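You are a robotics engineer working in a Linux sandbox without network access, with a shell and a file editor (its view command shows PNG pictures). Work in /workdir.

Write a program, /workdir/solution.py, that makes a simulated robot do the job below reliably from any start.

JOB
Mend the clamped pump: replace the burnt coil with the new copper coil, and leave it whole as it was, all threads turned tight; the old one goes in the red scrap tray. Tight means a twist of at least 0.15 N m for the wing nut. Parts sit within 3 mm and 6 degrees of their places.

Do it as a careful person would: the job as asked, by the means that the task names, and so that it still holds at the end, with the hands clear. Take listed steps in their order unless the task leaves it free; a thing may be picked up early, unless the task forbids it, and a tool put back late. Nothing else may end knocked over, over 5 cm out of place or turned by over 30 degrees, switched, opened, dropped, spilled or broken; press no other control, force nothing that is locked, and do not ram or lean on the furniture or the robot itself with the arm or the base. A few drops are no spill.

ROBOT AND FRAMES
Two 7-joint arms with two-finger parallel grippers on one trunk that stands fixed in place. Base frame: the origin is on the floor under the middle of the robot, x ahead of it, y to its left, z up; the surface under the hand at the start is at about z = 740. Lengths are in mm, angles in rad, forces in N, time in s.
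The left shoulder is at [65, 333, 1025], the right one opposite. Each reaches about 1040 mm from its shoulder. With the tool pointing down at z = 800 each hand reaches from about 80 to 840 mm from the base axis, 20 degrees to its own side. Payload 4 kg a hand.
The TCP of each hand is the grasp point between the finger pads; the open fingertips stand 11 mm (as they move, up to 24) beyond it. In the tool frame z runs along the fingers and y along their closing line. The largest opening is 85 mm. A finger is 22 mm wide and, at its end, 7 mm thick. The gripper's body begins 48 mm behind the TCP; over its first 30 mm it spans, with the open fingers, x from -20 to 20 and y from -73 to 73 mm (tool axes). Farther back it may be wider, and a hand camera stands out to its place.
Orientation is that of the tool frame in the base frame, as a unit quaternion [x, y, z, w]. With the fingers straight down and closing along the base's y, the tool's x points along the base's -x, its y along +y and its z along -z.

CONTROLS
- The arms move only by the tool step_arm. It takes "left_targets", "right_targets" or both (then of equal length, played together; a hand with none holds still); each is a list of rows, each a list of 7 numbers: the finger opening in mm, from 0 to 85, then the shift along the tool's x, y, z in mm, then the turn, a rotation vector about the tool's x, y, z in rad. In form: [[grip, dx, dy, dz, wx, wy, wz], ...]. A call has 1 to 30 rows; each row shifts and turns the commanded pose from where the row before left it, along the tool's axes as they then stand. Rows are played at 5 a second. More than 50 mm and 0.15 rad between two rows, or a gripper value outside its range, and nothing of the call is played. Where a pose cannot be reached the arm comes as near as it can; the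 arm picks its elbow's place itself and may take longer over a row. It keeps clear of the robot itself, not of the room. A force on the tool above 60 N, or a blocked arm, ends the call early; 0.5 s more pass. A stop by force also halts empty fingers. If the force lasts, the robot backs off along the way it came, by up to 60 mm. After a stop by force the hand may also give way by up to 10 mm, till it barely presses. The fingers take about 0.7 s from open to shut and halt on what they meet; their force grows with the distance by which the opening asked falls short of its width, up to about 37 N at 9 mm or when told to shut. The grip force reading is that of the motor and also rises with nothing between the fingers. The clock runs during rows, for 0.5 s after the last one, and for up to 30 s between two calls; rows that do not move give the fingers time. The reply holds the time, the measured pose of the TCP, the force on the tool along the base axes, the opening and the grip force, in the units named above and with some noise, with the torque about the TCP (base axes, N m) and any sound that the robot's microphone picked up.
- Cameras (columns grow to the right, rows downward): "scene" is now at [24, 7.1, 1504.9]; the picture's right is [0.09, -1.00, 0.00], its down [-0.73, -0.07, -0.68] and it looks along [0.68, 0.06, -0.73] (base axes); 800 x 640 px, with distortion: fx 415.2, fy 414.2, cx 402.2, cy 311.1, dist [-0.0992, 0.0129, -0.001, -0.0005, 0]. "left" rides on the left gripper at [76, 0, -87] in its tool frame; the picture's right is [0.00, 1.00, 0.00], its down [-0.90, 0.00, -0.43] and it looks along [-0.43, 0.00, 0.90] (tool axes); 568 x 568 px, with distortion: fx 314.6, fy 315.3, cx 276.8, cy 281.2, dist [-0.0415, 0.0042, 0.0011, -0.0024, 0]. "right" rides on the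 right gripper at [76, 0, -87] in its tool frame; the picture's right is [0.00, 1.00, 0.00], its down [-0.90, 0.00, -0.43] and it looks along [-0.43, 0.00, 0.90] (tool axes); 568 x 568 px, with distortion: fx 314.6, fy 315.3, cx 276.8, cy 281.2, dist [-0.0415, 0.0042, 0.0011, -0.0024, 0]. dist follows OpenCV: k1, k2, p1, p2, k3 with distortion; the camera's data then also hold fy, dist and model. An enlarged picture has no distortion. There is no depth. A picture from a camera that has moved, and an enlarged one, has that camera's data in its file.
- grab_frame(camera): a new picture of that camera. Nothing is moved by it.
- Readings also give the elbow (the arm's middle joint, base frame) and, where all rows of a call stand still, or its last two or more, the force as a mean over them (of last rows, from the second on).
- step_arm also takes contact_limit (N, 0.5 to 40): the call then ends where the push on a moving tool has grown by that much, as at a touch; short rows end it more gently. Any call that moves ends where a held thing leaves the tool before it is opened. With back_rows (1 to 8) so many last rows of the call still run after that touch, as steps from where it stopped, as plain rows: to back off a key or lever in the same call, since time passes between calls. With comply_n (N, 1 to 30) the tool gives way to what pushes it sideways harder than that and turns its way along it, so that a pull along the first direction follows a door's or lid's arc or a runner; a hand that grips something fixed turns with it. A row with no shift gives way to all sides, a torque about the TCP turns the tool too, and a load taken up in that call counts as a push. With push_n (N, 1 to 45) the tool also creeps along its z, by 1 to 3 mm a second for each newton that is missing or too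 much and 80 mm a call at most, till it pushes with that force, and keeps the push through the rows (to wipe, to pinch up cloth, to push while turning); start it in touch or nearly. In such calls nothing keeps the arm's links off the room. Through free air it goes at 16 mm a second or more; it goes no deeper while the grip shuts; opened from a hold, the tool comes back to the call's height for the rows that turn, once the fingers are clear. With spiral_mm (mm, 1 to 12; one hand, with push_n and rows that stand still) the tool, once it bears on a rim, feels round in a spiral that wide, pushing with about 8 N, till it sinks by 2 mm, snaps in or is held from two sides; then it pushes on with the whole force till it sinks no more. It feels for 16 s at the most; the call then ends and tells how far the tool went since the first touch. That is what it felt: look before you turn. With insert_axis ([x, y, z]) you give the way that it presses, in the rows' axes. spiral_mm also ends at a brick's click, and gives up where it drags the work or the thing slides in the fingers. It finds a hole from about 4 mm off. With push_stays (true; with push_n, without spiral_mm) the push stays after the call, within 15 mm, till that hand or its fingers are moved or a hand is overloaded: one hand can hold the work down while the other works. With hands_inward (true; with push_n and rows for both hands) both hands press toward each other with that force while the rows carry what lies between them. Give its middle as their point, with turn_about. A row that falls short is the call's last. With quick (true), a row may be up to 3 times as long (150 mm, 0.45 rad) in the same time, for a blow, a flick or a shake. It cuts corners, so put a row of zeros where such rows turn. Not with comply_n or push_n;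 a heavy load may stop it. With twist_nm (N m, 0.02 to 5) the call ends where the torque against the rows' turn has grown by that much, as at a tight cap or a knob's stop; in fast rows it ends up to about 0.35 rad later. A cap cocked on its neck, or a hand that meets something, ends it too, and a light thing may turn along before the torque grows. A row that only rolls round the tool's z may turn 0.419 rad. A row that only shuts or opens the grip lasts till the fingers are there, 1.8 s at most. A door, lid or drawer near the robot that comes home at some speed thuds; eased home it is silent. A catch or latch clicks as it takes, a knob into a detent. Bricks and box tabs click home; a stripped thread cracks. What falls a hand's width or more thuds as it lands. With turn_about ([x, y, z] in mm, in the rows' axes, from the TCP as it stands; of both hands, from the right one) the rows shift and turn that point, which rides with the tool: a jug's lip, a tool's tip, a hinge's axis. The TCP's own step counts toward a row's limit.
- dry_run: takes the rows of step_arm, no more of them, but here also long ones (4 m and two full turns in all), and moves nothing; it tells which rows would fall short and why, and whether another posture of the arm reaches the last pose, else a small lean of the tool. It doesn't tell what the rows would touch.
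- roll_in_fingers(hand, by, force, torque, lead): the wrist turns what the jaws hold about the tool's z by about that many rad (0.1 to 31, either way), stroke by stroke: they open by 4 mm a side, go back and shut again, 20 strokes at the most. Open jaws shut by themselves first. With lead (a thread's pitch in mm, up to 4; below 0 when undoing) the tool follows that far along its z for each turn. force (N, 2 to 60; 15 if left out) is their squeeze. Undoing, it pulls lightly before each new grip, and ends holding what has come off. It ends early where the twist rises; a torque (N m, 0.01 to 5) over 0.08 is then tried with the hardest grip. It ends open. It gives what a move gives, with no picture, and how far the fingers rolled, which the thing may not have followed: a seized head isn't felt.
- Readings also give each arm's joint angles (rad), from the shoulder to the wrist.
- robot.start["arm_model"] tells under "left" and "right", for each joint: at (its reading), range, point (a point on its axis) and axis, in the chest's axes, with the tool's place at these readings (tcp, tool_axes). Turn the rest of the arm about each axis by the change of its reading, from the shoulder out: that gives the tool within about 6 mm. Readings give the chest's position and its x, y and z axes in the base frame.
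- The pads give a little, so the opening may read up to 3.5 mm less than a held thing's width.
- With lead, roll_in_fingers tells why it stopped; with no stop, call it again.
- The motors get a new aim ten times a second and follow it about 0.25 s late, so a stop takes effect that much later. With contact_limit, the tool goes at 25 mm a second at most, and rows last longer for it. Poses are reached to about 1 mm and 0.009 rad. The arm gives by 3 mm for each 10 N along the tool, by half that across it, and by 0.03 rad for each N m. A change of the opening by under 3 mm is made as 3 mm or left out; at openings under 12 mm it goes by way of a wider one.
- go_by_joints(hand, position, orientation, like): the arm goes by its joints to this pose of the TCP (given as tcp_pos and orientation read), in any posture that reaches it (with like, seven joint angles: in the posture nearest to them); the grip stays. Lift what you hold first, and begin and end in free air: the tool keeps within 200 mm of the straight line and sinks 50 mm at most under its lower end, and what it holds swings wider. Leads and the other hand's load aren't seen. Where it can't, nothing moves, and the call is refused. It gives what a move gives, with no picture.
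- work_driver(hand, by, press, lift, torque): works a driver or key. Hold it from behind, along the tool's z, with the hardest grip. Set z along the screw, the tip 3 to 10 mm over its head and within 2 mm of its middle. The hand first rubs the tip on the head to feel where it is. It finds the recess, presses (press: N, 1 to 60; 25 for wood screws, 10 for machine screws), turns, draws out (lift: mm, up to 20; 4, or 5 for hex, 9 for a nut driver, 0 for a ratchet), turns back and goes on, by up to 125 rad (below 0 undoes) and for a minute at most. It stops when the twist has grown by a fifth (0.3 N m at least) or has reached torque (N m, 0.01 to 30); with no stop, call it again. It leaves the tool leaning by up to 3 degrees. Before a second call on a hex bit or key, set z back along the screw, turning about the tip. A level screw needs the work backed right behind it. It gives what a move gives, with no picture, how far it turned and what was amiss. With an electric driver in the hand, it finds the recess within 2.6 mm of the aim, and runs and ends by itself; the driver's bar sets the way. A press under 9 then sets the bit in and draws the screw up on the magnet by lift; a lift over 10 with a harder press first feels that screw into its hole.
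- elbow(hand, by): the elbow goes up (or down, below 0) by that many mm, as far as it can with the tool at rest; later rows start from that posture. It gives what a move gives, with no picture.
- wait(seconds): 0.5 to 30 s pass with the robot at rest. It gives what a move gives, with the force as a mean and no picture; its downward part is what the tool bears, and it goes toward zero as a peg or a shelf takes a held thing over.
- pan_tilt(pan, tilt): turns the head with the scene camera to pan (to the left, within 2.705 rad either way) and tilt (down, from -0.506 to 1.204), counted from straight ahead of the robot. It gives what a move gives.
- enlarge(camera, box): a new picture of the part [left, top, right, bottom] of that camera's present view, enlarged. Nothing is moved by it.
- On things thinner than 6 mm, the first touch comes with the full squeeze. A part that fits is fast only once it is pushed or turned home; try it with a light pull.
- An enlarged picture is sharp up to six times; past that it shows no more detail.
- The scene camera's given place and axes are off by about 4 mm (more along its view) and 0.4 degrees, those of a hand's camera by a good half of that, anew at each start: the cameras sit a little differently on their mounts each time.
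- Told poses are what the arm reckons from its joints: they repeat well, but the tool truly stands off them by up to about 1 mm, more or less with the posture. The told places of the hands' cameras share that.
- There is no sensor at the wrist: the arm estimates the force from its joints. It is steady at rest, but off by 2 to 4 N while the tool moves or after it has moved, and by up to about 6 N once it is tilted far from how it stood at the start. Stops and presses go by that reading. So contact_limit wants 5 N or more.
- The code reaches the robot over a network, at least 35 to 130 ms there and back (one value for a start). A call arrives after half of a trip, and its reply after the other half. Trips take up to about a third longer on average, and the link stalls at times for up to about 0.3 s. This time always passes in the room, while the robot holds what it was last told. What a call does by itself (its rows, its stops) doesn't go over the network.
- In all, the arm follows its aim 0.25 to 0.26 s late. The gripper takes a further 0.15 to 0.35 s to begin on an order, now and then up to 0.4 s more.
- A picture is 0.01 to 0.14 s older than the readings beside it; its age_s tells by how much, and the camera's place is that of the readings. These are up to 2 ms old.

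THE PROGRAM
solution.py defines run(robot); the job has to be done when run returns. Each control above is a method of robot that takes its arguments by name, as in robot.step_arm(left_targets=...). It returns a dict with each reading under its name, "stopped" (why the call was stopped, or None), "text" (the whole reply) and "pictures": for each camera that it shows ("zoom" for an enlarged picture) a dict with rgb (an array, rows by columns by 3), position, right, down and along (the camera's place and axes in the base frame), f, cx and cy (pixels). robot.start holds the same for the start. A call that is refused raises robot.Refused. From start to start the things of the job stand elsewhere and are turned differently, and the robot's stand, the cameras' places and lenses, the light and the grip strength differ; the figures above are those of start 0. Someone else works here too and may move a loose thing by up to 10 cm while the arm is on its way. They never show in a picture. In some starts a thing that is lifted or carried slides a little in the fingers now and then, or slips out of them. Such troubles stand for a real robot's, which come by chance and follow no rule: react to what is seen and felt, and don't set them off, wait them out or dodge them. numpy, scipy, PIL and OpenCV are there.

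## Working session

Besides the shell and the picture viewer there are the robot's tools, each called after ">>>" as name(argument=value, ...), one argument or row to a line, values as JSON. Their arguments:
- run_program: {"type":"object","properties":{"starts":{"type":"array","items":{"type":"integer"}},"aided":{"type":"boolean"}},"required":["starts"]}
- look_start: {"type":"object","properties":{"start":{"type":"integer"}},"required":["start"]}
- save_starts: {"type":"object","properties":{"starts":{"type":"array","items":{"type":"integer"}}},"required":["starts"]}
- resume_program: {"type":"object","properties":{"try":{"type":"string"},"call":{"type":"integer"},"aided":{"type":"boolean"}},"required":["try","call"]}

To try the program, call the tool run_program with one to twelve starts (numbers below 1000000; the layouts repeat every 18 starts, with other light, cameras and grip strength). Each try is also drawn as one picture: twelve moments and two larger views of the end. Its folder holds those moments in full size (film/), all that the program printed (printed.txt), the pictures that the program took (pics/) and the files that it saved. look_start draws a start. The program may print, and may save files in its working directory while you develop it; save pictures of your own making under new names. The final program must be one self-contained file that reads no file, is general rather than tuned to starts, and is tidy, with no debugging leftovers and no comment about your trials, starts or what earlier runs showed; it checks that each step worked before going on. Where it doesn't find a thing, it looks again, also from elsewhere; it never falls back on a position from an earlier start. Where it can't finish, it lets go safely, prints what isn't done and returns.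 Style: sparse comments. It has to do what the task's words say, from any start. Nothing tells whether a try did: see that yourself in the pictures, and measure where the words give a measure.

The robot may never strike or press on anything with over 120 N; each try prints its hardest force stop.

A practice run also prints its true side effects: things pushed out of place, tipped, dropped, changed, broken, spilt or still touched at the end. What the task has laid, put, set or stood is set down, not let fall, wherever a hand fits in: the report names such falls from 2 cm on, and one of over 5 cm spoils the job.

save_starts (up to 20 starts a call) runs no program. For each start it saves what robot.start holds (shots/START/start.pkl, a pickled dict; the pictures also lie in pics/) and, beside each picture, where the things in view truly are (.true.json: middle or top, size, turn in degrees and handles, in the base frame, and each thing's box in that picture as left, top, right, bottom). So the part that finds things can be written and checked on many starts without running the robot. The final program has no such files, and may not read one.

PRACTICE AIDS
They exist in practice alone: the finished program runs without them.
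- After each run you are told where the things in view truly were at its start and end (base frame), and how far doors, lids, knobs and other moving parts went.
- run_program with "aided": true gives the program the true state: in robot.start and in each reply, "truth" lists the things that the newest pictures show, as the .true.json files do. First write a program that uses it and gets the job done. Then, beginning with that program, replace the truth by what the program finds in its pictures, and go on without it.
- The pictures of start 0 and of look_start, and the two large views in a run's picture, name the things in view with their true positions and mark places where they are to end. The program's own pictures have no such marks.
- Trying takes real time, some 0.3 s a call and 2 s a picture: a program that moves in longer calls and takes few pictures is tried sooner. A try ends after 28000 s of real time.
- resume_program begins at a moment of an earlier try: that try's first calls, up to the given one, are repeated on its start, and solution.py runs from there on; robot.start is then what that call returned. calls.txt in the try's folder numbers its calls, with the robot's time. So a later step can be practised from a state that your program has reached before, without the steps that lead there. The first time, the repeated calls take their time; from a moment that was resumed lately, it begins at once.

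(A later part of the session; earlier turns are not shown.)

View /tmp/m.png

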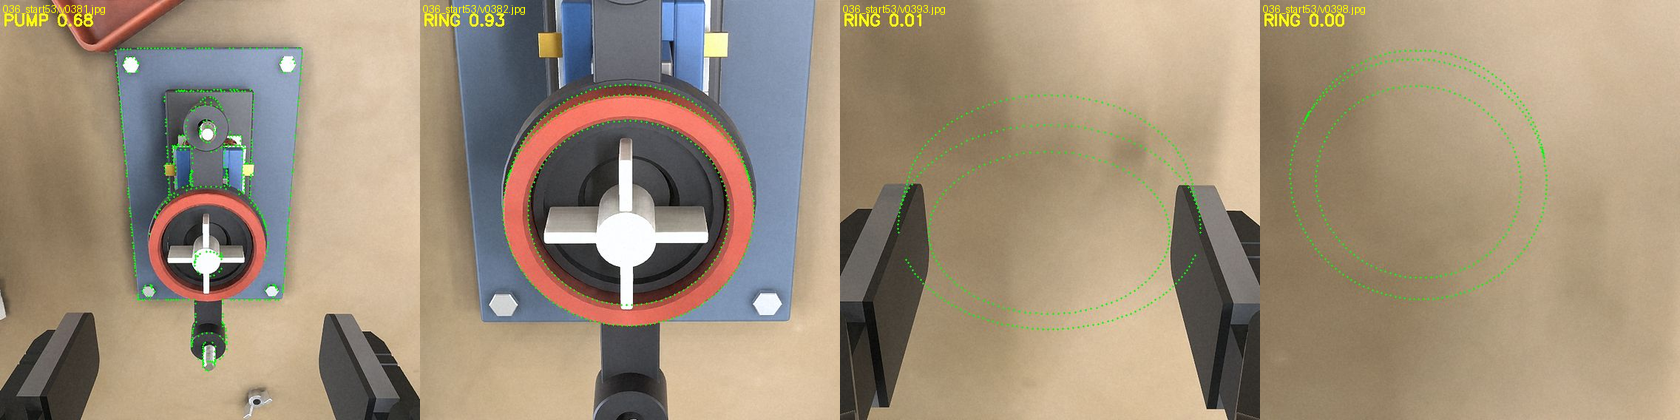

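```bash
cd /workdir; cat mk.sh; wc -l src/*; cat src/1_shapes.py src/2_vision.py
```

```text
#!/bin/bash
cd /workdir
if [ "$1" = final ]; then cat src/*.py > solution.py; else cat src/*.py dev/log.py $1 > solution.py; fi
python3 -c "import runpy; runpy.run_path('solution.py')" && wc -l solution.py
  269 src/1_shapes.py
  300 src/2_vision.py
  149 src/3_arm.py
  944 src/4_job.py
 1662 total
"""Replace the burnt coil of the clamped pump.

Things are found by fitting wire models of them to enlarged camera pictures.
Poses are 4x4 matrices in mm; a part's origin is the middle of its underside.
"""
import contextlib
import copy
import functools
import itertools
import operator

import cv2
import numpy as np
from scipy.spatial.transform import Rotation

PI = np.pi
X, Y, Z = np.eye(3)
inv = np.linalg.inv
norm = np.linalg.norm
rank = operator.itemgetter(0)


# ---------------------------------------------------------------- geometry

def unit(v):
    return v / np.maximum(norm(v, axis=-1, keepdims=True), 1e-9)


def wrap(angle):
    return (angle + PI) % (2 * PI) - PI


def turn(vector):
    return Rotation.from_rotvec(vector).as_matrix()


def rotvec(matrix):
    return Rotation.from_matrix(matrix[:3, :3]).as_rotvec()


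def frame(point=(0, 0, 0), axes=np.eye(3)):
    pose = np.eye(4)
    pose[:3, :3], pose[:3, 3] = axes, point
    return pose


def apply(pose, points):
    return np.asarray(points, float) @ pose[:3, :3].T + pose[:3, 3]


def raised(pose, height):
    return frame(Z * height) @ pose


def nudged(pose, shift, spin, centre):
    """The pose turned about a point, then shifted, both in base axes."""
    return frame(centre + shift, turn(spin)) @ frame(-centre) @ pose


def spun(pose, angle, axis=Z):
    return nudged(pose, 0, axis * angle, pose[:3, 3])


def apart(a, b):
    """The level distance of two poses."""
    return norm(a[:2, 3] - b[:2, 3])


def angle_about(axis, a, b):
    return np.arctan2(axis @ np.cross(a, b), a @ b)


def downward(yaw, pitch=0.0):
    """Tool axes with the fingers down; at no yaw they close along y."""
    return turn(Z * yaw) @ turn(Y * pitch) @ np.diag([-1.0, 1.0, -1.0])


def heading(pose):
    return np.arctan2(pose[1, 0] - pose[0, 1], pose[0, 0] + pose[1, 1])


def lean(pose):
    return np.arccos(np.clip(pose[2, 2], -1, 1))


def levelled(pose):
    return frame(pose[:3, 3], turn(Z * heading(pose)))


def slant(tool):
    """How far a tool is tipped about its closing line; its camera is on top where that is above zero."""
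    return np.arctan2(tool[2, 0], -tool[2, 2])


def fan(reach, step):
    """Values to both sides of zero, the smallest first."""
    ticks = np.arange(-np.ceil(reach / step), np.ceil(reach / step) + 1) * step
    return ticks[np.argsort(np.abs(ticks))]


def grid(reach, step, u=X, v=Y):
    ticks = fan(reach, step)
    a, b = (m.ravel() for m in np.meshgrid(ticks, ticks))
    keep = np.hypot(a, b) <= reach + step / 2
    return np.outer(a[keep], u) + np.outer(b[keep], v)


# ------------------------------------------------------------------ shapes

class Prism:
    """A convex outline drawn out along z; a hole has rims but no body."""

    def __init__(self, outline, z0, z1, tint=None, hole=False):
        a = np.array(outline, float)
        if np.sum(a[:, 0] * np.roll(a[:, 1], -1) - a[:, 1] * np.roll(a[:, 0], -1)) < 0:
            a = a[::-1]
        b, count = np.roll(a, -1, 0), len(a)
        side = unit(np.c_[b[:, 1] - a[:, 1], a[:, 0] - b[:, 0], np.zeros(count)])
        up = np.tile(Z, (count, 1))
        a0, b0, a1, b1 = (np.c_[q, np.full(count, z)] for z in (z0, z1) for q in (a, b))
        self.tint, self.hole = tint, hole
        self.normals = np.r_[side, [Z, -Z]]
        self.offsets = np.r_[np.sum(side * a0, 1), z1, -z0]
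        # An edge is its two ends and the normals of its two faces.
        if hole:
            edges = [(a1, b1, up, up), (a0, b0, -up, -up)]
        else:
            edges = [(a1, b1, side, up), (a0, b0, side, -up), (a0, a1, side, np.roll(side, 1, 0))]
        self.edges = np.concatenate(edges, 1)

    def at(self, pose):
        other = copy.copy(self)
        other.normals = self.normals @ pose[:3, :3].T
        other.offsets = self.offsets + other.normals @ pose[:3, 3]
        other.edges = self.edges @ pose[:3, :3].T
        other.edges[:2] += pose[:3, 3]
        return other


def box(x, y, half_x, half_y, z0, z1, tint=None, hole=False, corner=0):
    arc = np.linspace(0, PI / 2, 5 if corner else 1)
    outline = [(x + sx * (half_x - corner + corner * np.cos(t)), y + sy * (half_y - corner + corner * np.sin(t)))
               for sx, sy in ((1, 1), (-1, 1), (-1, -1), (1, -1)) for t in arc[::sx * sy]]
    return Prism(outline, z0, z1, tint, hole)


def disc(x, y, radius, z0, z1, tint=None, hole=False, sides=None):
    sides = sides or (16 if radius < 5 else 24 if radius < 12 else 40)
    t = np.arange(sides) * 2 * PI / sides
    radius *= 1 + (PI / sides) ** 2 / 3
    return Prism(np.c_[x + radius * np.cos(t), y + radius * np.sin(t)], z0, z1, tint, hole)


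class Shape:
    """Prisms that form one rigid thing, with points along their edges."""

    def __init__(self, prisms, spacing=1.5):
        self.prisms = prisms
        self.solids = [p for p in prisms if not p.hole]
        a, b, first, second = np.concatenate([p.edges for p in prisms], 1)
        counts = np.maximum(1, np.round(norm(b - a, axis=1) / spacing)).astype(int)
        i = np.repeat(np.arange(len(a)), counts)
        t = np.concatenate([(np.arange(c) + 0.5) / c for c in counts])[:, None]
        points = a[i] + t * (b - a)[i]
        buried = sum(((points @ s.normals.T - s.offsets).max(1) < -0.3) for s in self.solids) > 0
        order = np.random.default_rng(0).permutation(np.flatnonzero(~buried))
        i = i[order]
        self.points, self.tangents = points[order], unit(b - a)[i]
        self.faces = first[i], second[i]
        bend = np.sum(first[i] * second[i], 1)
        self.rounded = (bend > 0.9) & (bend < 0.9999)
        self.middle = (a.min(0) + a.max(0)) / 2
        self.radius = norm(a - self.middle, axis=1).max()

    def entry(self, origins, rays, slack=0.2):
        """For each solid, at which multiple of its ray each line enters it."""
        found = []
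        for solid in self.solids:
            rate = rays @ solid.normals.T
            rate[np.abs(rate) < 1e-9] = 1e-9
            t = (solid.offsets - slack - origins @ solid.normals.T) / rate
            near = np.where(rate < 0, t, 0).max(1).clip(0)
            found.append(np.where(near < np.where(rate > 0, t, np.inf).min(1), near, np.inf))
        return np.array(found)

    def hides(self, points, eye):
        return self.entry(points, eye - points).min(0) < 1

    def facing(self, eye, most):
        """Indices of the edge points that show from a place."""
        first, second = (np.sum((eye - self.points) * n, 1) > 0 for n in self.faces)
        i = np.flatnonzero(np.where(self.rounded, first != second, first | second))[:most]
        return i[~self.hides(self.points[i], eye)]

    def gaps(self, points):
        """Roughly, the distances of the points from the body; below zero inside it."""
        return np.min([(points @ s.normals.T - s.offsets).max(1) for s in self.solids], 0)


def joined(members):
    return Shape([p.at(pose) for shape, pose in members for p in shape.prisms], 2.0)


BOTH = (-1, 1)
ACROSS_X = frame(axes=np.c_[Y, Z, X])
ACROSS_Y = frame(axes=np.c_[X, Z, -Y])
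STUD_Y, STUD_TOP, LEG_Y, PLATE = 53.0, 127.0, 21.0, 9.5

STAND = Shape(
    [box(0, 0, 54.8, 84.8, 0, PLATE, 'blue'), box(0, 0, 25.9, 62.4, PLATE, 23.5), box(0, 0, 16.8, 2, 23.5, 62)]
    + [disc(46 * s, 76 * t, 4.45, PLATE, 12.6, sides=6) for s in BOTH for t in BOTH]
    + [p for s in BOTH for p in (disc(0, STUD_Y * s, 6.35, 23.5, 96), disc(0, STUD_Y * s, 2.85, 96, 126.6),
                                 box(0, LEG_Y * s, 8.85, 6.75, 23.5, 89.7))], 2.0)


def coil_shape(flange, wire):
    return Shape([box(0, 0, 19, 17, 0, 1.8, flange), box(0, 0, 19, 17, 36.2, 38, flange),
                  box(0, 0, 17.5, 15.6, 1.8, 36.2, wire, corner=6), box(0, 0, 9.4, 7.45, 0, 38, hole=True)], 1.0)


COIL, BURNT_COIL = coil_shape('pale', 'red'), coil_shape('dark', 'dark')
COIL_BODY = Shape([box(0, 0, 19, 17, 0, 38)])
BRIDGE = Shape(
    [box(0, 0, 16.95, 37.9, 0, 8.9, 'blue')]
    + [p for s in BOTH for p in (box(0, LEG_Y * s, 9.7, 7.8, 0, 8.9, hole=True), box(0, 27 * s, 23, 3, 4.2, 4.8))], 1.0)
RING = Shape([disc(0, 0, 26.45, 0, 7.7, 'red'), disc(0, 0, 21.15, 0, 7.75)], 1.0)
HUB = Shape([disc(0, 0, 5.8, 38, 52.2, 'pale')])
BARE_HOUSING = Shape(
    [disc(0, 0, 13.2, 0, 23.5, 'dark'), disc(0, 0, 27.8, 23.5, 31.3, 'dark'), box(0, 0, 6.9, 47, 23.5, 30.7, 'dark')]
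    + [p for s in BOTH for p in (disc(0, STUD_Y * s, 8.9, 23.5, 39, 'dark'),
                                 disc(0, STUD_Y * s, 3.35, 23.5, 39, hole=True))] + HUB.prisms)
HOUSING = Shape(BARE_HOUSING.prisms + [p.at(frame(31.3 * Z)) for p in RING.prisms])
COVER = Shape(
    [disc(0, 0, 28, 0, 21.8, 'pale'), disc(0, 0, 13.9, 21.8, 46, 'pale'), disc(0, 0, 15.2, 39.5, 41.5, 'pale'),
     disc(0, 0, 10.8, 23, 46, hole=True), disc(0, 0, 24, 0, 18, hole=True),
     disc(0, 10.7, 8.5, -56, -20, 'pale').at(ACROSS_X)]
    + [p for s in BOTH for p in (box(0, 37 * s, 7, 11, 0, 5.7, 'pale'), disc(0, STUD_Y * s, 9, 0, 5.7, 'pale'),
                                 disc(0, STUD_Y * s, 3.4, 0, 5.7, hole=True))])
NUT = Shape(
    [disc(0, 0, 6.7, 0, 9, 'pale'), disc(0, 0, 3.3, 0, 9, hole=True)]
    + [Prism([(5.1 * s, 2.5), (14 * s, 7.6), (15.15 * s, 18), (9.3 * s, 18), (5.1 * s, 9)], -1.5, 1.5).at(ACROSS_Y)
       for s in BOTH], 0.6)
TRAY_FLOOR = 4.0
TRAY = Shape([box(0, 0, 65, 50, 2, 34.3, 'red', corner=8), box(0, 0, 62.4, 47.4, 2, 34.3, hole=True, corner=6)], 2.5)
TRAY_WALLS = Shape([box(0, 0, 65, 50, 0, TRAY_FLOOR)]
                   + [p for s in BOTH for p in (box(63 * s, 0, 2, 50, 0, 35), box(0, 48 * s, 65, 2, 0, 35))], 5.0)


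def fingertip(opening):
    """How far the fingertips stand beyond the TCP; they swing out as they shut."""
    return np.sqrt(57.5 ** 2 - (opening / 2 - 5.7) ** 2) - 33


@functools.lru_cache(None)
def hand_shape(opening, whole=True):
    """The gripper in the tool frame; whole, with its camera and the wrist."""
    tip, half = fingertip(opening), opening / 2
    prisms = [box(0, 0, 20, 37, -100, -48 if whole else -58)]
    if whole:
        prisms += [disc(0, 0, 42, -140, -78, sides=16), disc(0, 0, 48, -300, -140, sides=16),
                   box(80, 0, 22, 20, -120, -76), box(50, 0, 25, 48, -185, -140)]
    for s in BOTH:
        finger = [(half + 7, tip - 8), (half + 12, tip - 12), (half + 18, tip - 40), (half + 31, tip - 55),
                  (half + 31, tip - 68), (half + 1, tip - 55), (half + 1, tip - 37)]
        link = [(half + 1, tip - 42), (half + 12, tip - 42), (half + 31, -80), (7, -80)]
        prisms += [box(0, s * (half + 3.5), 11, 3.5, tip - 37.5, tip),
                   Prism(np.array(finger) * [s, 1], -13.5, 13.5).at(ACROSS_X),
                   Prism(np.array(link) * [s, 1], -20, 20).at(ACROSS_X)]
    return Shape(prisms, 5.0)


# ------------------------------------------------------------------ vision

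def chroma(rgb):
    """Redness, blueness and lightness of colours."""
    r, g, b = np.moveaxis(rgb.astype(np.float32) + 4, -1, 0)
    return np.log(r / g), np.log(b / g), g


def tinted(rgb, tint):
    redness, blueness, light = chroma(rgb)
    warmth = redness - blueness
    if tint == 'red':
        return (redness > 0.33) & (light > 20)
    if tint == 'blue':
        return (warmth < -0.06) & (redness < 0.02) & (blueness > 0)
    if tint == 'pale':
        return (np.abs(warmth) < 0.24) & (redness > -0.2) & (light > 55)
    return (light < 60) | ((light < 150) & (warmth < 0.24))


def white_balance(rgb):
    """The gains that make the lightest things in a picture grey."""
    pixels = cv2.blur(np.asarray(rgb), (3, 3)).reshape(-1, 3)
    pixels = pixels[pixels.max(1) < 250]
    white = np.median(pixels[pixels.min(1) >= np.percentile(pixels.min(1), 98)], 0)
    return np.clip(white[1] / white, 0.85, 1.2)


def camera_pose(picture):
    return frame(picture['position'], np.c_[picture['right'], picture['down'], picture['along']])


class Shot:
    """An undistorted picture, its camera, and the known things that may hide others."""

    def __init__(self, picture, mount, gains=1.0, blockers=()):
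        self.rgb = np.uint8(np.minimum(np.asarray(picture['rgb']) * gains, 255))
        self.f, self.centre = picture['f'], np.array([picture['cx'], picture['cy']])
        self.told = camera_pose(picture)
        self.pose = self.told @ mount
        self.blockers = list(blockers)
        self.size = np.array(self.rgb.shape[1::-1])
        self.tone = np.sqrt(self.rgb.astype(np.float32) * 255)
        self.smooth = cv2.GaussianBlur(self.tone, (0, 0), 1.0)

    @property
    def eye(self):
        return self.pose[:3, 3]

    def project(self, points):
        local = apply(inv(self.pose), points)
        return self.centre + self.f * local[..., :2] / np.maximum(local[..., 2:], 1)

    def rays(self, uv):
        return np.c_[(uv - self.centre) / self.f, np.ones(len(uv))] @ self.pose[:3, :3].T

    def inside(self, uv, border=3):
        return ((uv >= border) & (uv < self.size - border)).all(-1)

    def scale(self, point):
        """Pixels to the mm at a point."""
        return self.f / max((point - self.eye) @ self.pose[:3, 2], 10)

    def sample(self, image, uv):
        uv = uv.astype(np.float32)
        return cv2.remap(image, uv[..., 0], uv[..., 1], cv2.INTER_LINEAR, borderMode=cv2.BORDER_REPLICATE)

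    def blocked(self, points, others=()):
        hidden = np.zeros(len(points), bool)
        for shape, pose in [*self.blockers, *others]:
            back = inv(pose)
            hidden |= shape.hides(apply(back, points), apply(back, self.eye))
        return hidden

    def outline(self, shape, pose, others=(), most=1500):
        """The visible edge points of a thing, their pixels and the edges' normals there."""
        i = shape.facing(apply(inv(pose), self.eye), most)
        points, tangents = apply(pose, shape.points[i]), shape.tangents[i] @ pose[:3, :3].T
        uv = self.project(points)
        along = self.project(points + 0.1 * tangents) - uv
        clear = ~self.blocked(points, others)
        keep = clear & self.inside(uv) & (norm(along, axis=1) > 0.02 * self.scale(apply(pose, shape.middle)))
        keep &= clear.sum() > 0.3 * len(clear)  # a sliver would fit anywhere
        return points[keep], uv[keep], unit(along[keep])[:, ::-1] * [1, -1]

    def edges_near(self, uv, normals, reach):
        """How far along each normal an edge lies, and how clear it is (0 to 1)."""
        steps = np.arange(-np.ceil(reach) - 1, np.ceil(reach) + 1.1, 0.5)
        line = uv[:, None] + steps[:, None] * normals[:, None]
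        tangents = normals[:, None, ::-1] * [1, -1]
        left, mid, right = (self.sample(self.smooth, line + a * tangents) for a in (-1.5, 0, 1.5))
        profile = (left + mid + right) / 3
        across = norm(profile[:, 2:] - profile[:, :-2], axis=2)
        lengthwise = norm(right - left, axis=2)[:, 2:-2] / 3
        inner, steps = across[:, 1:-1], steps[2:-2]
        peak = (inner >= across[:, 2:]) & (inner > across[:, :-2]) & (inner > 2 * lengthwise) & (inner > 2.5)
        merit = peak * np.minimum(inner, 20) * np.exp(-(1.3 * steps / reach) ** 2)
        i, j = np.arange(len(uv)), merit.argmax(1)
        a, b, c = across[i, j], across[i, j + 1], across[i, j + 2]
        offset = steps[j] + np.clip(0.25 * (a - c) / np.minimum(a - 2 * b + c, -1e-6), -0.5, 0.5)
        return offset, peak[i, j] * np.minimum(b / 10, 1)

    def edge_maps(self, shrink):
        """How much each pixel of a shrunk copy looks like an edge, for eight directions."""
        small = cv2.resize(self.tone, None, fx=shrink, fy=shrink, interpolation=cv2.INTER_AREA)
        small = cv2.GaussianBlur(small, (0, 0), 0.7)
        gx, gy = (cv2.Sobel(small, cv2.CV_32F, a, 1 - a) / 8 for a in (1, 0))
        total = (gx * gx + gy * gy).sum(2) + 1e-6
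        maps = []
        for angle in np.arange(8) * PI / 8:
            energy = ((np.cos(angle) * gx + np.sin(angle) * gy) ** 2).sum(2).astype(np.float32)
            response = energy / (energy + 25) * (energy / total) ** 4
            response = (response + cv2.dilate(response, np.ones((3, 3)))) / 2
            maps.append(np.pad(response - 0.6 * cv2.GaussianBlur(response, (0, 0), 6), 1))
        return np.array(maps)

    def tint_share(self, shape, pose, others=()):
        """The share of a thing's visible surface that has the colour it should."""
        middle = apply(pose, shape.middle)
        uv = self.project(middle) + grid(1, 0.06)[:, :2] * shape.radius * self.scale(middle)
        uv = uv[self.inside(uv)]
        if not len(uv):
            return 0.0
        rays, back = self.rays(uv), inv(pose)
        t = shape.entry(apply(back, self.eye)[None], rays @ back[:3, :3].T, 0.6)
        hit = np.flatnonzero(np.isfinite(t.min(0)))
        hit = hit[~self.blocked(self.eye + rays[hit] * t.min(0)[hit, None], others)]
        tints = np.array([s.tint or '' for s in shape.solids])[t.argmin(0)[hit]]
        rgb = self.rgb[uv[hit, 1].astype(int), uv[hit, 0].astype(int)]
        good = sum(tinted(rgb[tints == name], name).sum() for name in set(tints) - {''})
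        return good / (np.sum(tints != '') + 3)


def scan(shot, shape, poses, shifts, step, others=(), keep=4):
    """The best few of all the poses at all the shifts, judged by the picture's edges."""
    shrink = min(1.0, 1.6 / (step * shot.scale(apply(poses[0], shape.middle))))
    maps = shot.edge_maps(shrink)
    rows, cols = maps.shape[1:]
    moves = (shifts @ shot.pose[:3, :3]).astype(np.float32)
    found = []
    for pose in poses:
        points, _, normals = shot.outline(shape, pose, others, 320)
        if len(points) < 12:
            continue
        way = np.round(np.arctan2(normals[:, 1], normals[:, 0]) * 8 / PI).astype(int) % 8
        x, y, z = (apply(inv(shot.pose), points).astype(np.float32)[:, None] + moves).transpose(2, 0, 1)
        u, v = (np.clip(a / z * (shot.f * shrink) + np.float32((c + 0.5) * shrink + 1), 0, top - 1).astype(np.int32)
                for a, c, top in ((x, shot.centre[0], cols), (y, shot.centre[1], rows)))
        weight = 1 / (np.bincount(way)[way] + len(way) / 8)  # one long edge must not outvote the rest
        score = weight.astype(np.float32) @ maps[way[:, None], v, u] * len(way) / (len(way) + 20)
        found.append((score.max(), frame(shifts[score.argmax()]) @ pose))
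    best = []
    for _, pose in sorted(found, key=rank, reverse=True):
        probe = shape.points[:30]
        if all(norm(apply(pose, probe) - apply(other, probe), axis=1).mean() > 1.5 * step for other in best):
            best.append(pose)
            if len(best) == keep:
                break
    return best


def pull(shot, shape, pose, reach, others=()):
    """Edge points, their misfit in pixels, its weight, and its change with a shift of the point."""
    points, uv, normals = shot.outline(shape, pose, others)
    if not len(points):
        return points, np.zeros(0), np.zeros(0), points
    reach = max(2.0, reach * shot.scale(apply(pose, shape.middle)))
    offset, clarity = shot.edges_near(uv, normals, reach)
    x, y, z = apply(inv(shot.pose), points).T
    slope = np.c_[normals, -(normals[:, 0] * x + normals[:, 1] * y) / z] * (shot.f / z)[:, None]
    return points, offset, clarity / (1 + (2.5 * offset / reach) ** 2) / 9, slope @ shot.pose[:3, :3].T


def refine(shot, shape, pose, play, reach, others=(), axes=np.eye(3)):
    """Fit a pose to the edges; play is how freely it may shift and turn along the axes."""
    spread = np.kron(np.eye(2), axes) * np.asarray(play, float)
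    start, centre, state = pose, apply(pose, shape.middle), np.zeros(6)
    for share in (1, 0.8, 0.6, 0.4, 0.3, 0.2):
        points, offset, weight, slope = pull(shot, shape, pose, reach * share, others)
        rate = np.c_[slope, np.cross(points - apply(pose, shape.middle), slope)] @ spread
        state += np.linalg.solve(rate.T @ (rate * weight[:, None]) + np.eye(6), rate.T @ (weight * offset) - state)
        pose = nudged(start, *np.split(spread @ state, 2), centre)
    return pose


def agreement(shot, shape, pose, others=()):
    """The share of a thing's edges that the picture shows where the pose puts them; all directions count alike."""
    _, uv, normals = shot.outline(shape, pose, others)
    if not len(uv):
        return 0.0
    near = max(1.2, 0.35 * shot.scale(apply(pose, shape.middle)))
    offset, clarity = shot.edges_near(uv, normals, 1.5 * near)
    shown = normals.T * np.minimum(2 * clarity, 1) * (np.abs(offset) < near)
    return np.sqrt(abs(np.linalg.det(shown @ normals @ inv(normals.T @ normals + 10 * np.eye(2)))))


def cuts_into(shape, pose, others):
    return any(np.mean(body.gaps(apply(inv(at) @ pose, shape.points[:300])) < -2) > 0.05
               or body is shape and apart(at, pose) < 6 for body, at in others)


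def match(shot, shape, poses, shifts, step, play, others=(), axes=np.eye(3), keep=4):
    """The merit and the pose of the best fit of a thing near the poses, of which the first is the likeliest."""
    best = (0.0, poses[0])
    for pose in [poses[0], *scan(shot, shape, poses, shifts, step, others, keep)]:
        pose = refine(shot, shape, pose, play, 1.5 * step, others, axes)
        merit = agreement(shot, shape, pose, others) * min(1.0, 0.3 + 1.4 * shot.tint_share(shape, pose, others))
        if merit > best[0] and not cuts_into(shape, pose, others):
            best = (merit, pose)
    return best


def calibrate(shots, shape, poses):
    """Fit a hand camera's mount and a thing's pose to several shots, each with a pose that suits it alone."""
    spread = np.r_[2.5, 2.5, 3.5, [0.005] * 3, 8, 8, 3, 0.002, 0.002, 0.03, [0.4] * 3 * len(shots)]
    places = np.array(poses)[:, :3, 3]
    start = frame(places.mean(0), levelled(poses[0])[:3, :3])
    state = np.r_[np.zeros(12), (start[:3, 3] - places).ravel()] / spread
    for reach in (2, 2, 3, 3, 2.5, 2, 1.5, 1.5, 1, 1, 0.7, 0.5, 0.4, 0.4):
        value = np.split(state * spread, len(state) // 3)
        mount, pose = frame(value[0], turn(value[1])), nudged(start, value[2], value[3], start[:3, 3])
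        stiffness, force = np.eye(len(state)), -state
        for k, shot in enumerate(shots):
            shot.pose = frame(value[4 + k]) @ shot.told @ mount
            points, offset, weight, slope = pull(shot, shape, pose, reach)
            rate = np.zeros((len(points), len(state)))
            rate[:, :3] = -slope @ shot.pose[:3, :3]
            rate[:, 3:6] = -np.cross(points - shot.eye, slope) @ shot.pose[:3, :3]
            rate[:, 6:12] = np.c_[slope, np.cross(points - pose[:3, 3], slope)]
            rate[:, 12 + 3 * k:15 + 3 * k] = -slope
            rate *= spread
            stiffness = stiffness + rate.T @ (rate * weight[:, None])
            force = force + rate.T @ (weight * offset)
        state = state + np.linalg.solve(stiffness, force)
    return mount, pose


class Plan:
    """A picture redrawn as a view of the bench from above."""

    CELL = 2.5
    POINTS = np.stack(np.meshgrid(np.arange(150, 950, CELL), np.arange(-650, 750, CELL), indexing='ij'), -1)

    def __init__(self, shot, height):
        uv = shot.project(np.dstack([self.POINTS, np.full(self.POINTS.shape[:2], height)]))
        self.shown = shot.inside(uv)
        self.rgb = shot.sample(cv2.GaussianBlur(shot.rgb, (0, 0), 0.8), uv)

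    @classmethod
    def cells(cls, points):
        """The rows and columns in which points lie."""
        index = np.round((points[..., :2] - cls.POINTS[0, 0]) / cls.CELL).astype(int)
        return tuple(np.clip(index, 0, np.array(cls.POINTS.shape[:2]) - 1).T)

    def patches(self, mask, size, least):
        """The places where the mask is dense, the densest first, and how far they stand out from what is round them."""
        cells = max(3, int(size / self.CELL) | 1)
        density, around = (cv2.GaussianBlur(np.float32(mask & self.shown), (0, 0), cells / n) for n in (3, 1))
        peaks = (density >= cv2.dilate(density, np.ones((cells, cells)))) & (density > least)
        found = []
        for place in self.POINTS[peaks][np.argsort(-density[peaks])]:
            if all(norm(place - other) > size / 2 for other, _ in found):
                found.append((place, (density - around)[self.cells(place)]))
        return found

    def bare(self, around):
        """Where nothing but the bench top shows."""
        redness, blueness, light = chroma(cv2.GaussianBlur(self.rgb, (0, 0), 1.0))
        near = self.shown & (norm(self.POINTS - around[:2], axis=2) < 350) & (redness > 0.05)
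        plain = self.shown & (light > 0.45 * np.median(light[near]))
        for channel, slack in ((redness, 0.09), (blueness, 0.11)):
            plain &= np.abs(channel - np.median(channel[near])) < slack
        shade = np.log(light)
        return plain & (np.abs(shade - cv2.GaussianBlur(shade, (0, 0), 3.0)) < 0.06)


class Camera:
    """One of the robot's cameras; its mount is the error of the place that it is told to have."""

    def __init__(self, robot, name):
        picture = robot.start['pictures'][name]
        self.robot, self.name = robot, name
        self.f, self.centre = picture['f'], np.array([picture['cx'], picture['cy']])
        self.size = np.array(np.shape(picture['rgb'])[1::-1])
        self.pose, self.mount, self.gains = camera_pose(picture), np.eye(4), white_balance(picture['rgb'])

    def shot(self, point=None, radius=None, blockers=()):
        """The whole view, or the part of it around a point."""
        corner, size = np.zeros(2), self.size
        if point is not None:
            local = apply(inv(self.pose @ self.mount), point)
            scale = self.f / max(local[2], 30)
            size = np.full(2, np.clip(2 * radius * scale, self.size.min() / 6, self.size.min()))
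            corner = np.clip(self.centre + scale * local[:2] - size / 2, 0, self.size - size)
        reply = self.robot.enlarge(camera=self.name, box=[int(v) for v in (*corner, *(corner + size))])
        shot = Shot(reply['pictures']['zoom'], self.mount, self.gains, blockers)
        self.pose = shot.told
        return shot
```

```bash
cd /workdir; cat src/3_arm.py
```

```text
# -------------------------------------------------------------------- arms

UPPER_ARM, FOREARM, WRIST, REACH = 420.8, 314.3, 309.5, 730.0
HAND_CAMERA = frame((76, 0, -87), np.c_[Y, (-0.902, 0, -0.431), (-0.431, 0, 0.902)])
STILL = [np.zeros(6)]


class Failure(Exception):
    """The job can't go on."""


class Mishap(Exception):
    """A step went wrong in a way that another attempt may mend."""


class Arm:
    def __init__(self, robot, side):
        self.robot, self.side, self.sign = robot, side, 1 if side == 'left' else -1
        base = robot.start['arm_model'][side]['point'][0]
        self.shoulder = np.array(robot.start['chest position']) + [base[0], base[1], 0]
        self.camera, self.level = Camera(robot, side), None
        self.opening, self.load, self.resting = 85.0, None, False
        self.read(robot.start)

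    def read(self, reply):
        axes = Rotation.from_quat(reply[self.side + '_orientation']).as_matrix()
        self.pose = frame(reply[self.side + '_tcp_pos'], axes)
        self.camera.pose = self.pose @ HAND_CAMERA
        self.width, self.moment = reply[self.side + '_grip_width'], np.array(reply[self.side + '_moment'])
        self.joints = np.array(reply[self.side + '_joint angles'])
        if self.load:
            self.load.pose = self.pose @ self.load.in_hand
            if self.width < 0.5 * self.load.grip.width:
                part, self.load = self.load, None
                part.place = None
                raise Mishap(f'the {part.name} slipped out of the fingers')

    def body(self):
        return hand_shape(round(min(self.width, 85)), False), self.pose

    def wrist(self, pose):
        return pose[:3, 3] - WRIST * pose[:3, 2] - self.shoulder

    def bearing(self, pose):
        return np.arctan2(*self.wrist(pose)[1::-1])

    def posture(self, pose):
        """The joint angles for a pose with the elbow up, or None where there are none."""
        wrist, bearing, tool = self.wrist(pose), self.bearing(pose), pose[:3, 2]
        span = norm(wrist)
        if not 290 < span < REACH:
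            return None
        bend = np.arccos((span ** 2 - UPPER_ARM ** 2 - FOREARM ** 2) / (2 * UPPER_ARM * FOREARM))
        lift = np.arccos(wrist[2] / span) - np.arctan2(FOREARM * np.sin(bend), UPPER_ARM + FOREARM * np.cos(bend))
        ahead, hinge = np.array([[np.cos(bearing), np.sin(bearing), 0], [-np.sin(bearing), np.cos(bearing), 0]])
        forearm = ahead * np.sin(lift + bend) + Z * np.cos(lift + bend)
        pivot = unit(np.cross(forearm, tool))
        swivel, nod = angle_about(forearm, hinge, pivot), np.arccos(forearm @ tool)
        roll = angle_about(tool, pivot, -pose[:3, 1])
        if abs(swivel) > 1.7 or not 0.3 < nod < 1.97 or abs(roll) > 2.85:
            return None
        return np.array([-self.sign * bearing, lift, 0, bend, self.sign * swivel, nod, self.sign * roll])

    def within_reach(self, pose):
        """The pose, drawn level toward the shoulder as far as it has to be."""
        wrist = self.wrist(pose)
        excess = norm(wrist[:2]) - np.sqrt(max((REACH - 2) ** 2 - wrist[2] ** 2, 0))
        return frame(-max(excess, 0) * unit(wrist * [1, 1, 0])) @ pose

    def toward(self, pose, vector):
        """The pose shifted by as much of the vector as stays within reach."""
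        for share in np.linspace(1, 0, 41):
            if norm(self.wrist(pose) + share * vector) < REACH:
                break
        return frame(share * vector) @ pose

    def play(self, rows, **options):
        """Play rows of shifts and turns; tells why they were cut short, if they were."""
        for i in range(0, len(rows), 30):
            targets = [[float(v) for v in (self.opening, *row)] for row in rows[i:i + 30]]
            reply = self.robot.step_arm(**{self.side + '_targets': targets}, **options)
            self.read(reply)
            if reply['stopped']:
                return reply['stopped']
        return None

    def rows_to(self, target, step):
        """A straight way to a pose, turning round the way that the wrist allows."""
        axes, shift = self.pose[:3, :3], target[:3, 3] - self.pose[:3, 3]
        normal = np.cross(axes[:, 2], target[:3, 2])
        swing = unit(normal) * np.arctan2(norm(normal), axes[:, 2] @ target[:3, 2])
        roll = angle_about(target[:3, 2], turn(swing) @ axes[:, 0], target[:3, 0])
        joints = self.posture(target)
        if joints is not None:
            wanted = self.sign * (joints[6] - self.joints[6]) + self.bearing(self.pose) - self.bearing(target)
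            roll = wanted + wrap(roll - wanted)
        count = int(max(1, np.ceil(norm(shift) / step), np.ceil((norm(swing) + abs(roll)) / 0.145)))
        way = [turn(swing * t) @ axes @ turn(Z * roll * t) for t in np.linspace(0, 1, count + 1)]
        return [np.r_[a.T @ shift / count, rotvec(a.T @ b)] for a, b in zip(way, way[1:])]

    def rows_by(self, vector, step):
        count = int(max(1, np.ceil(norm(vector) / step)))
        return [np.r_[vector @ self.pose[:3, :3] / count, 0, 0, 0]] * count

    @staticmethod
    def rows_round(angle, step=0.4):
        count = int(max(1, np.ceil(abs(angle) / step)))
        return [np.r_[0, 0, 0, 0, 0, angle / count]] * count

    def error(self, target):
        """How far the tool is from a pose, counting a turn by what it does to a held part."""
        return norm(target[:3, 3] - self.pose[:3, 3]) + 30 * norm(rotvec(inv(self.pose) @ target))

    def move(self, target, step=40.0, **options):
        self.resting = False
        if self.play(self.rows_to(target, step), **options):
            raise Mishap(f'the {self.side} hand met something on its way')

    def settle(self, target, tolerance=0.7, **options):
        for _ in range(4):
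            if self.error(target) > tolerance:
                self.move(target, 10.0, **options)
        if self.error(target) > 5:
            raise Mishap(f'the {self.side} hand fell short of its aim')

    def open_to(self, opening):
        if opening != self.opening:
            self.opening, self.load = opening, None
            self.play(STILL)

    def back_off(self):
        self.move(self.toward(self.pose, -70 * self.pose[:3, 2]), 15.0)

    def jump(self, target):
        """Go by the joints, high in free air, so that the elbow ends up; by rows where no such way is found."""
        target = self.within_reach(target)
        joints, self.resting = self.posture(target), False
        try:
            self.read(self.robot.go_by_joints(
                hand=self.side, position=target[:3, 3].tolist(), like=None if joints is None else joints.tolist(),
                orientation=Rotation.from_matrix(target[:3, :3]).as_quat().tolist()))
        except self.robot.Refused:
            self.move(target)

    def facing(self, point, roll):
        """The upright tool pose at a point with the wrist rolled so far from its middle."""
        return frame(point, downward(self.bearing(frame(point, downward(0))) + PI - roll))
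```

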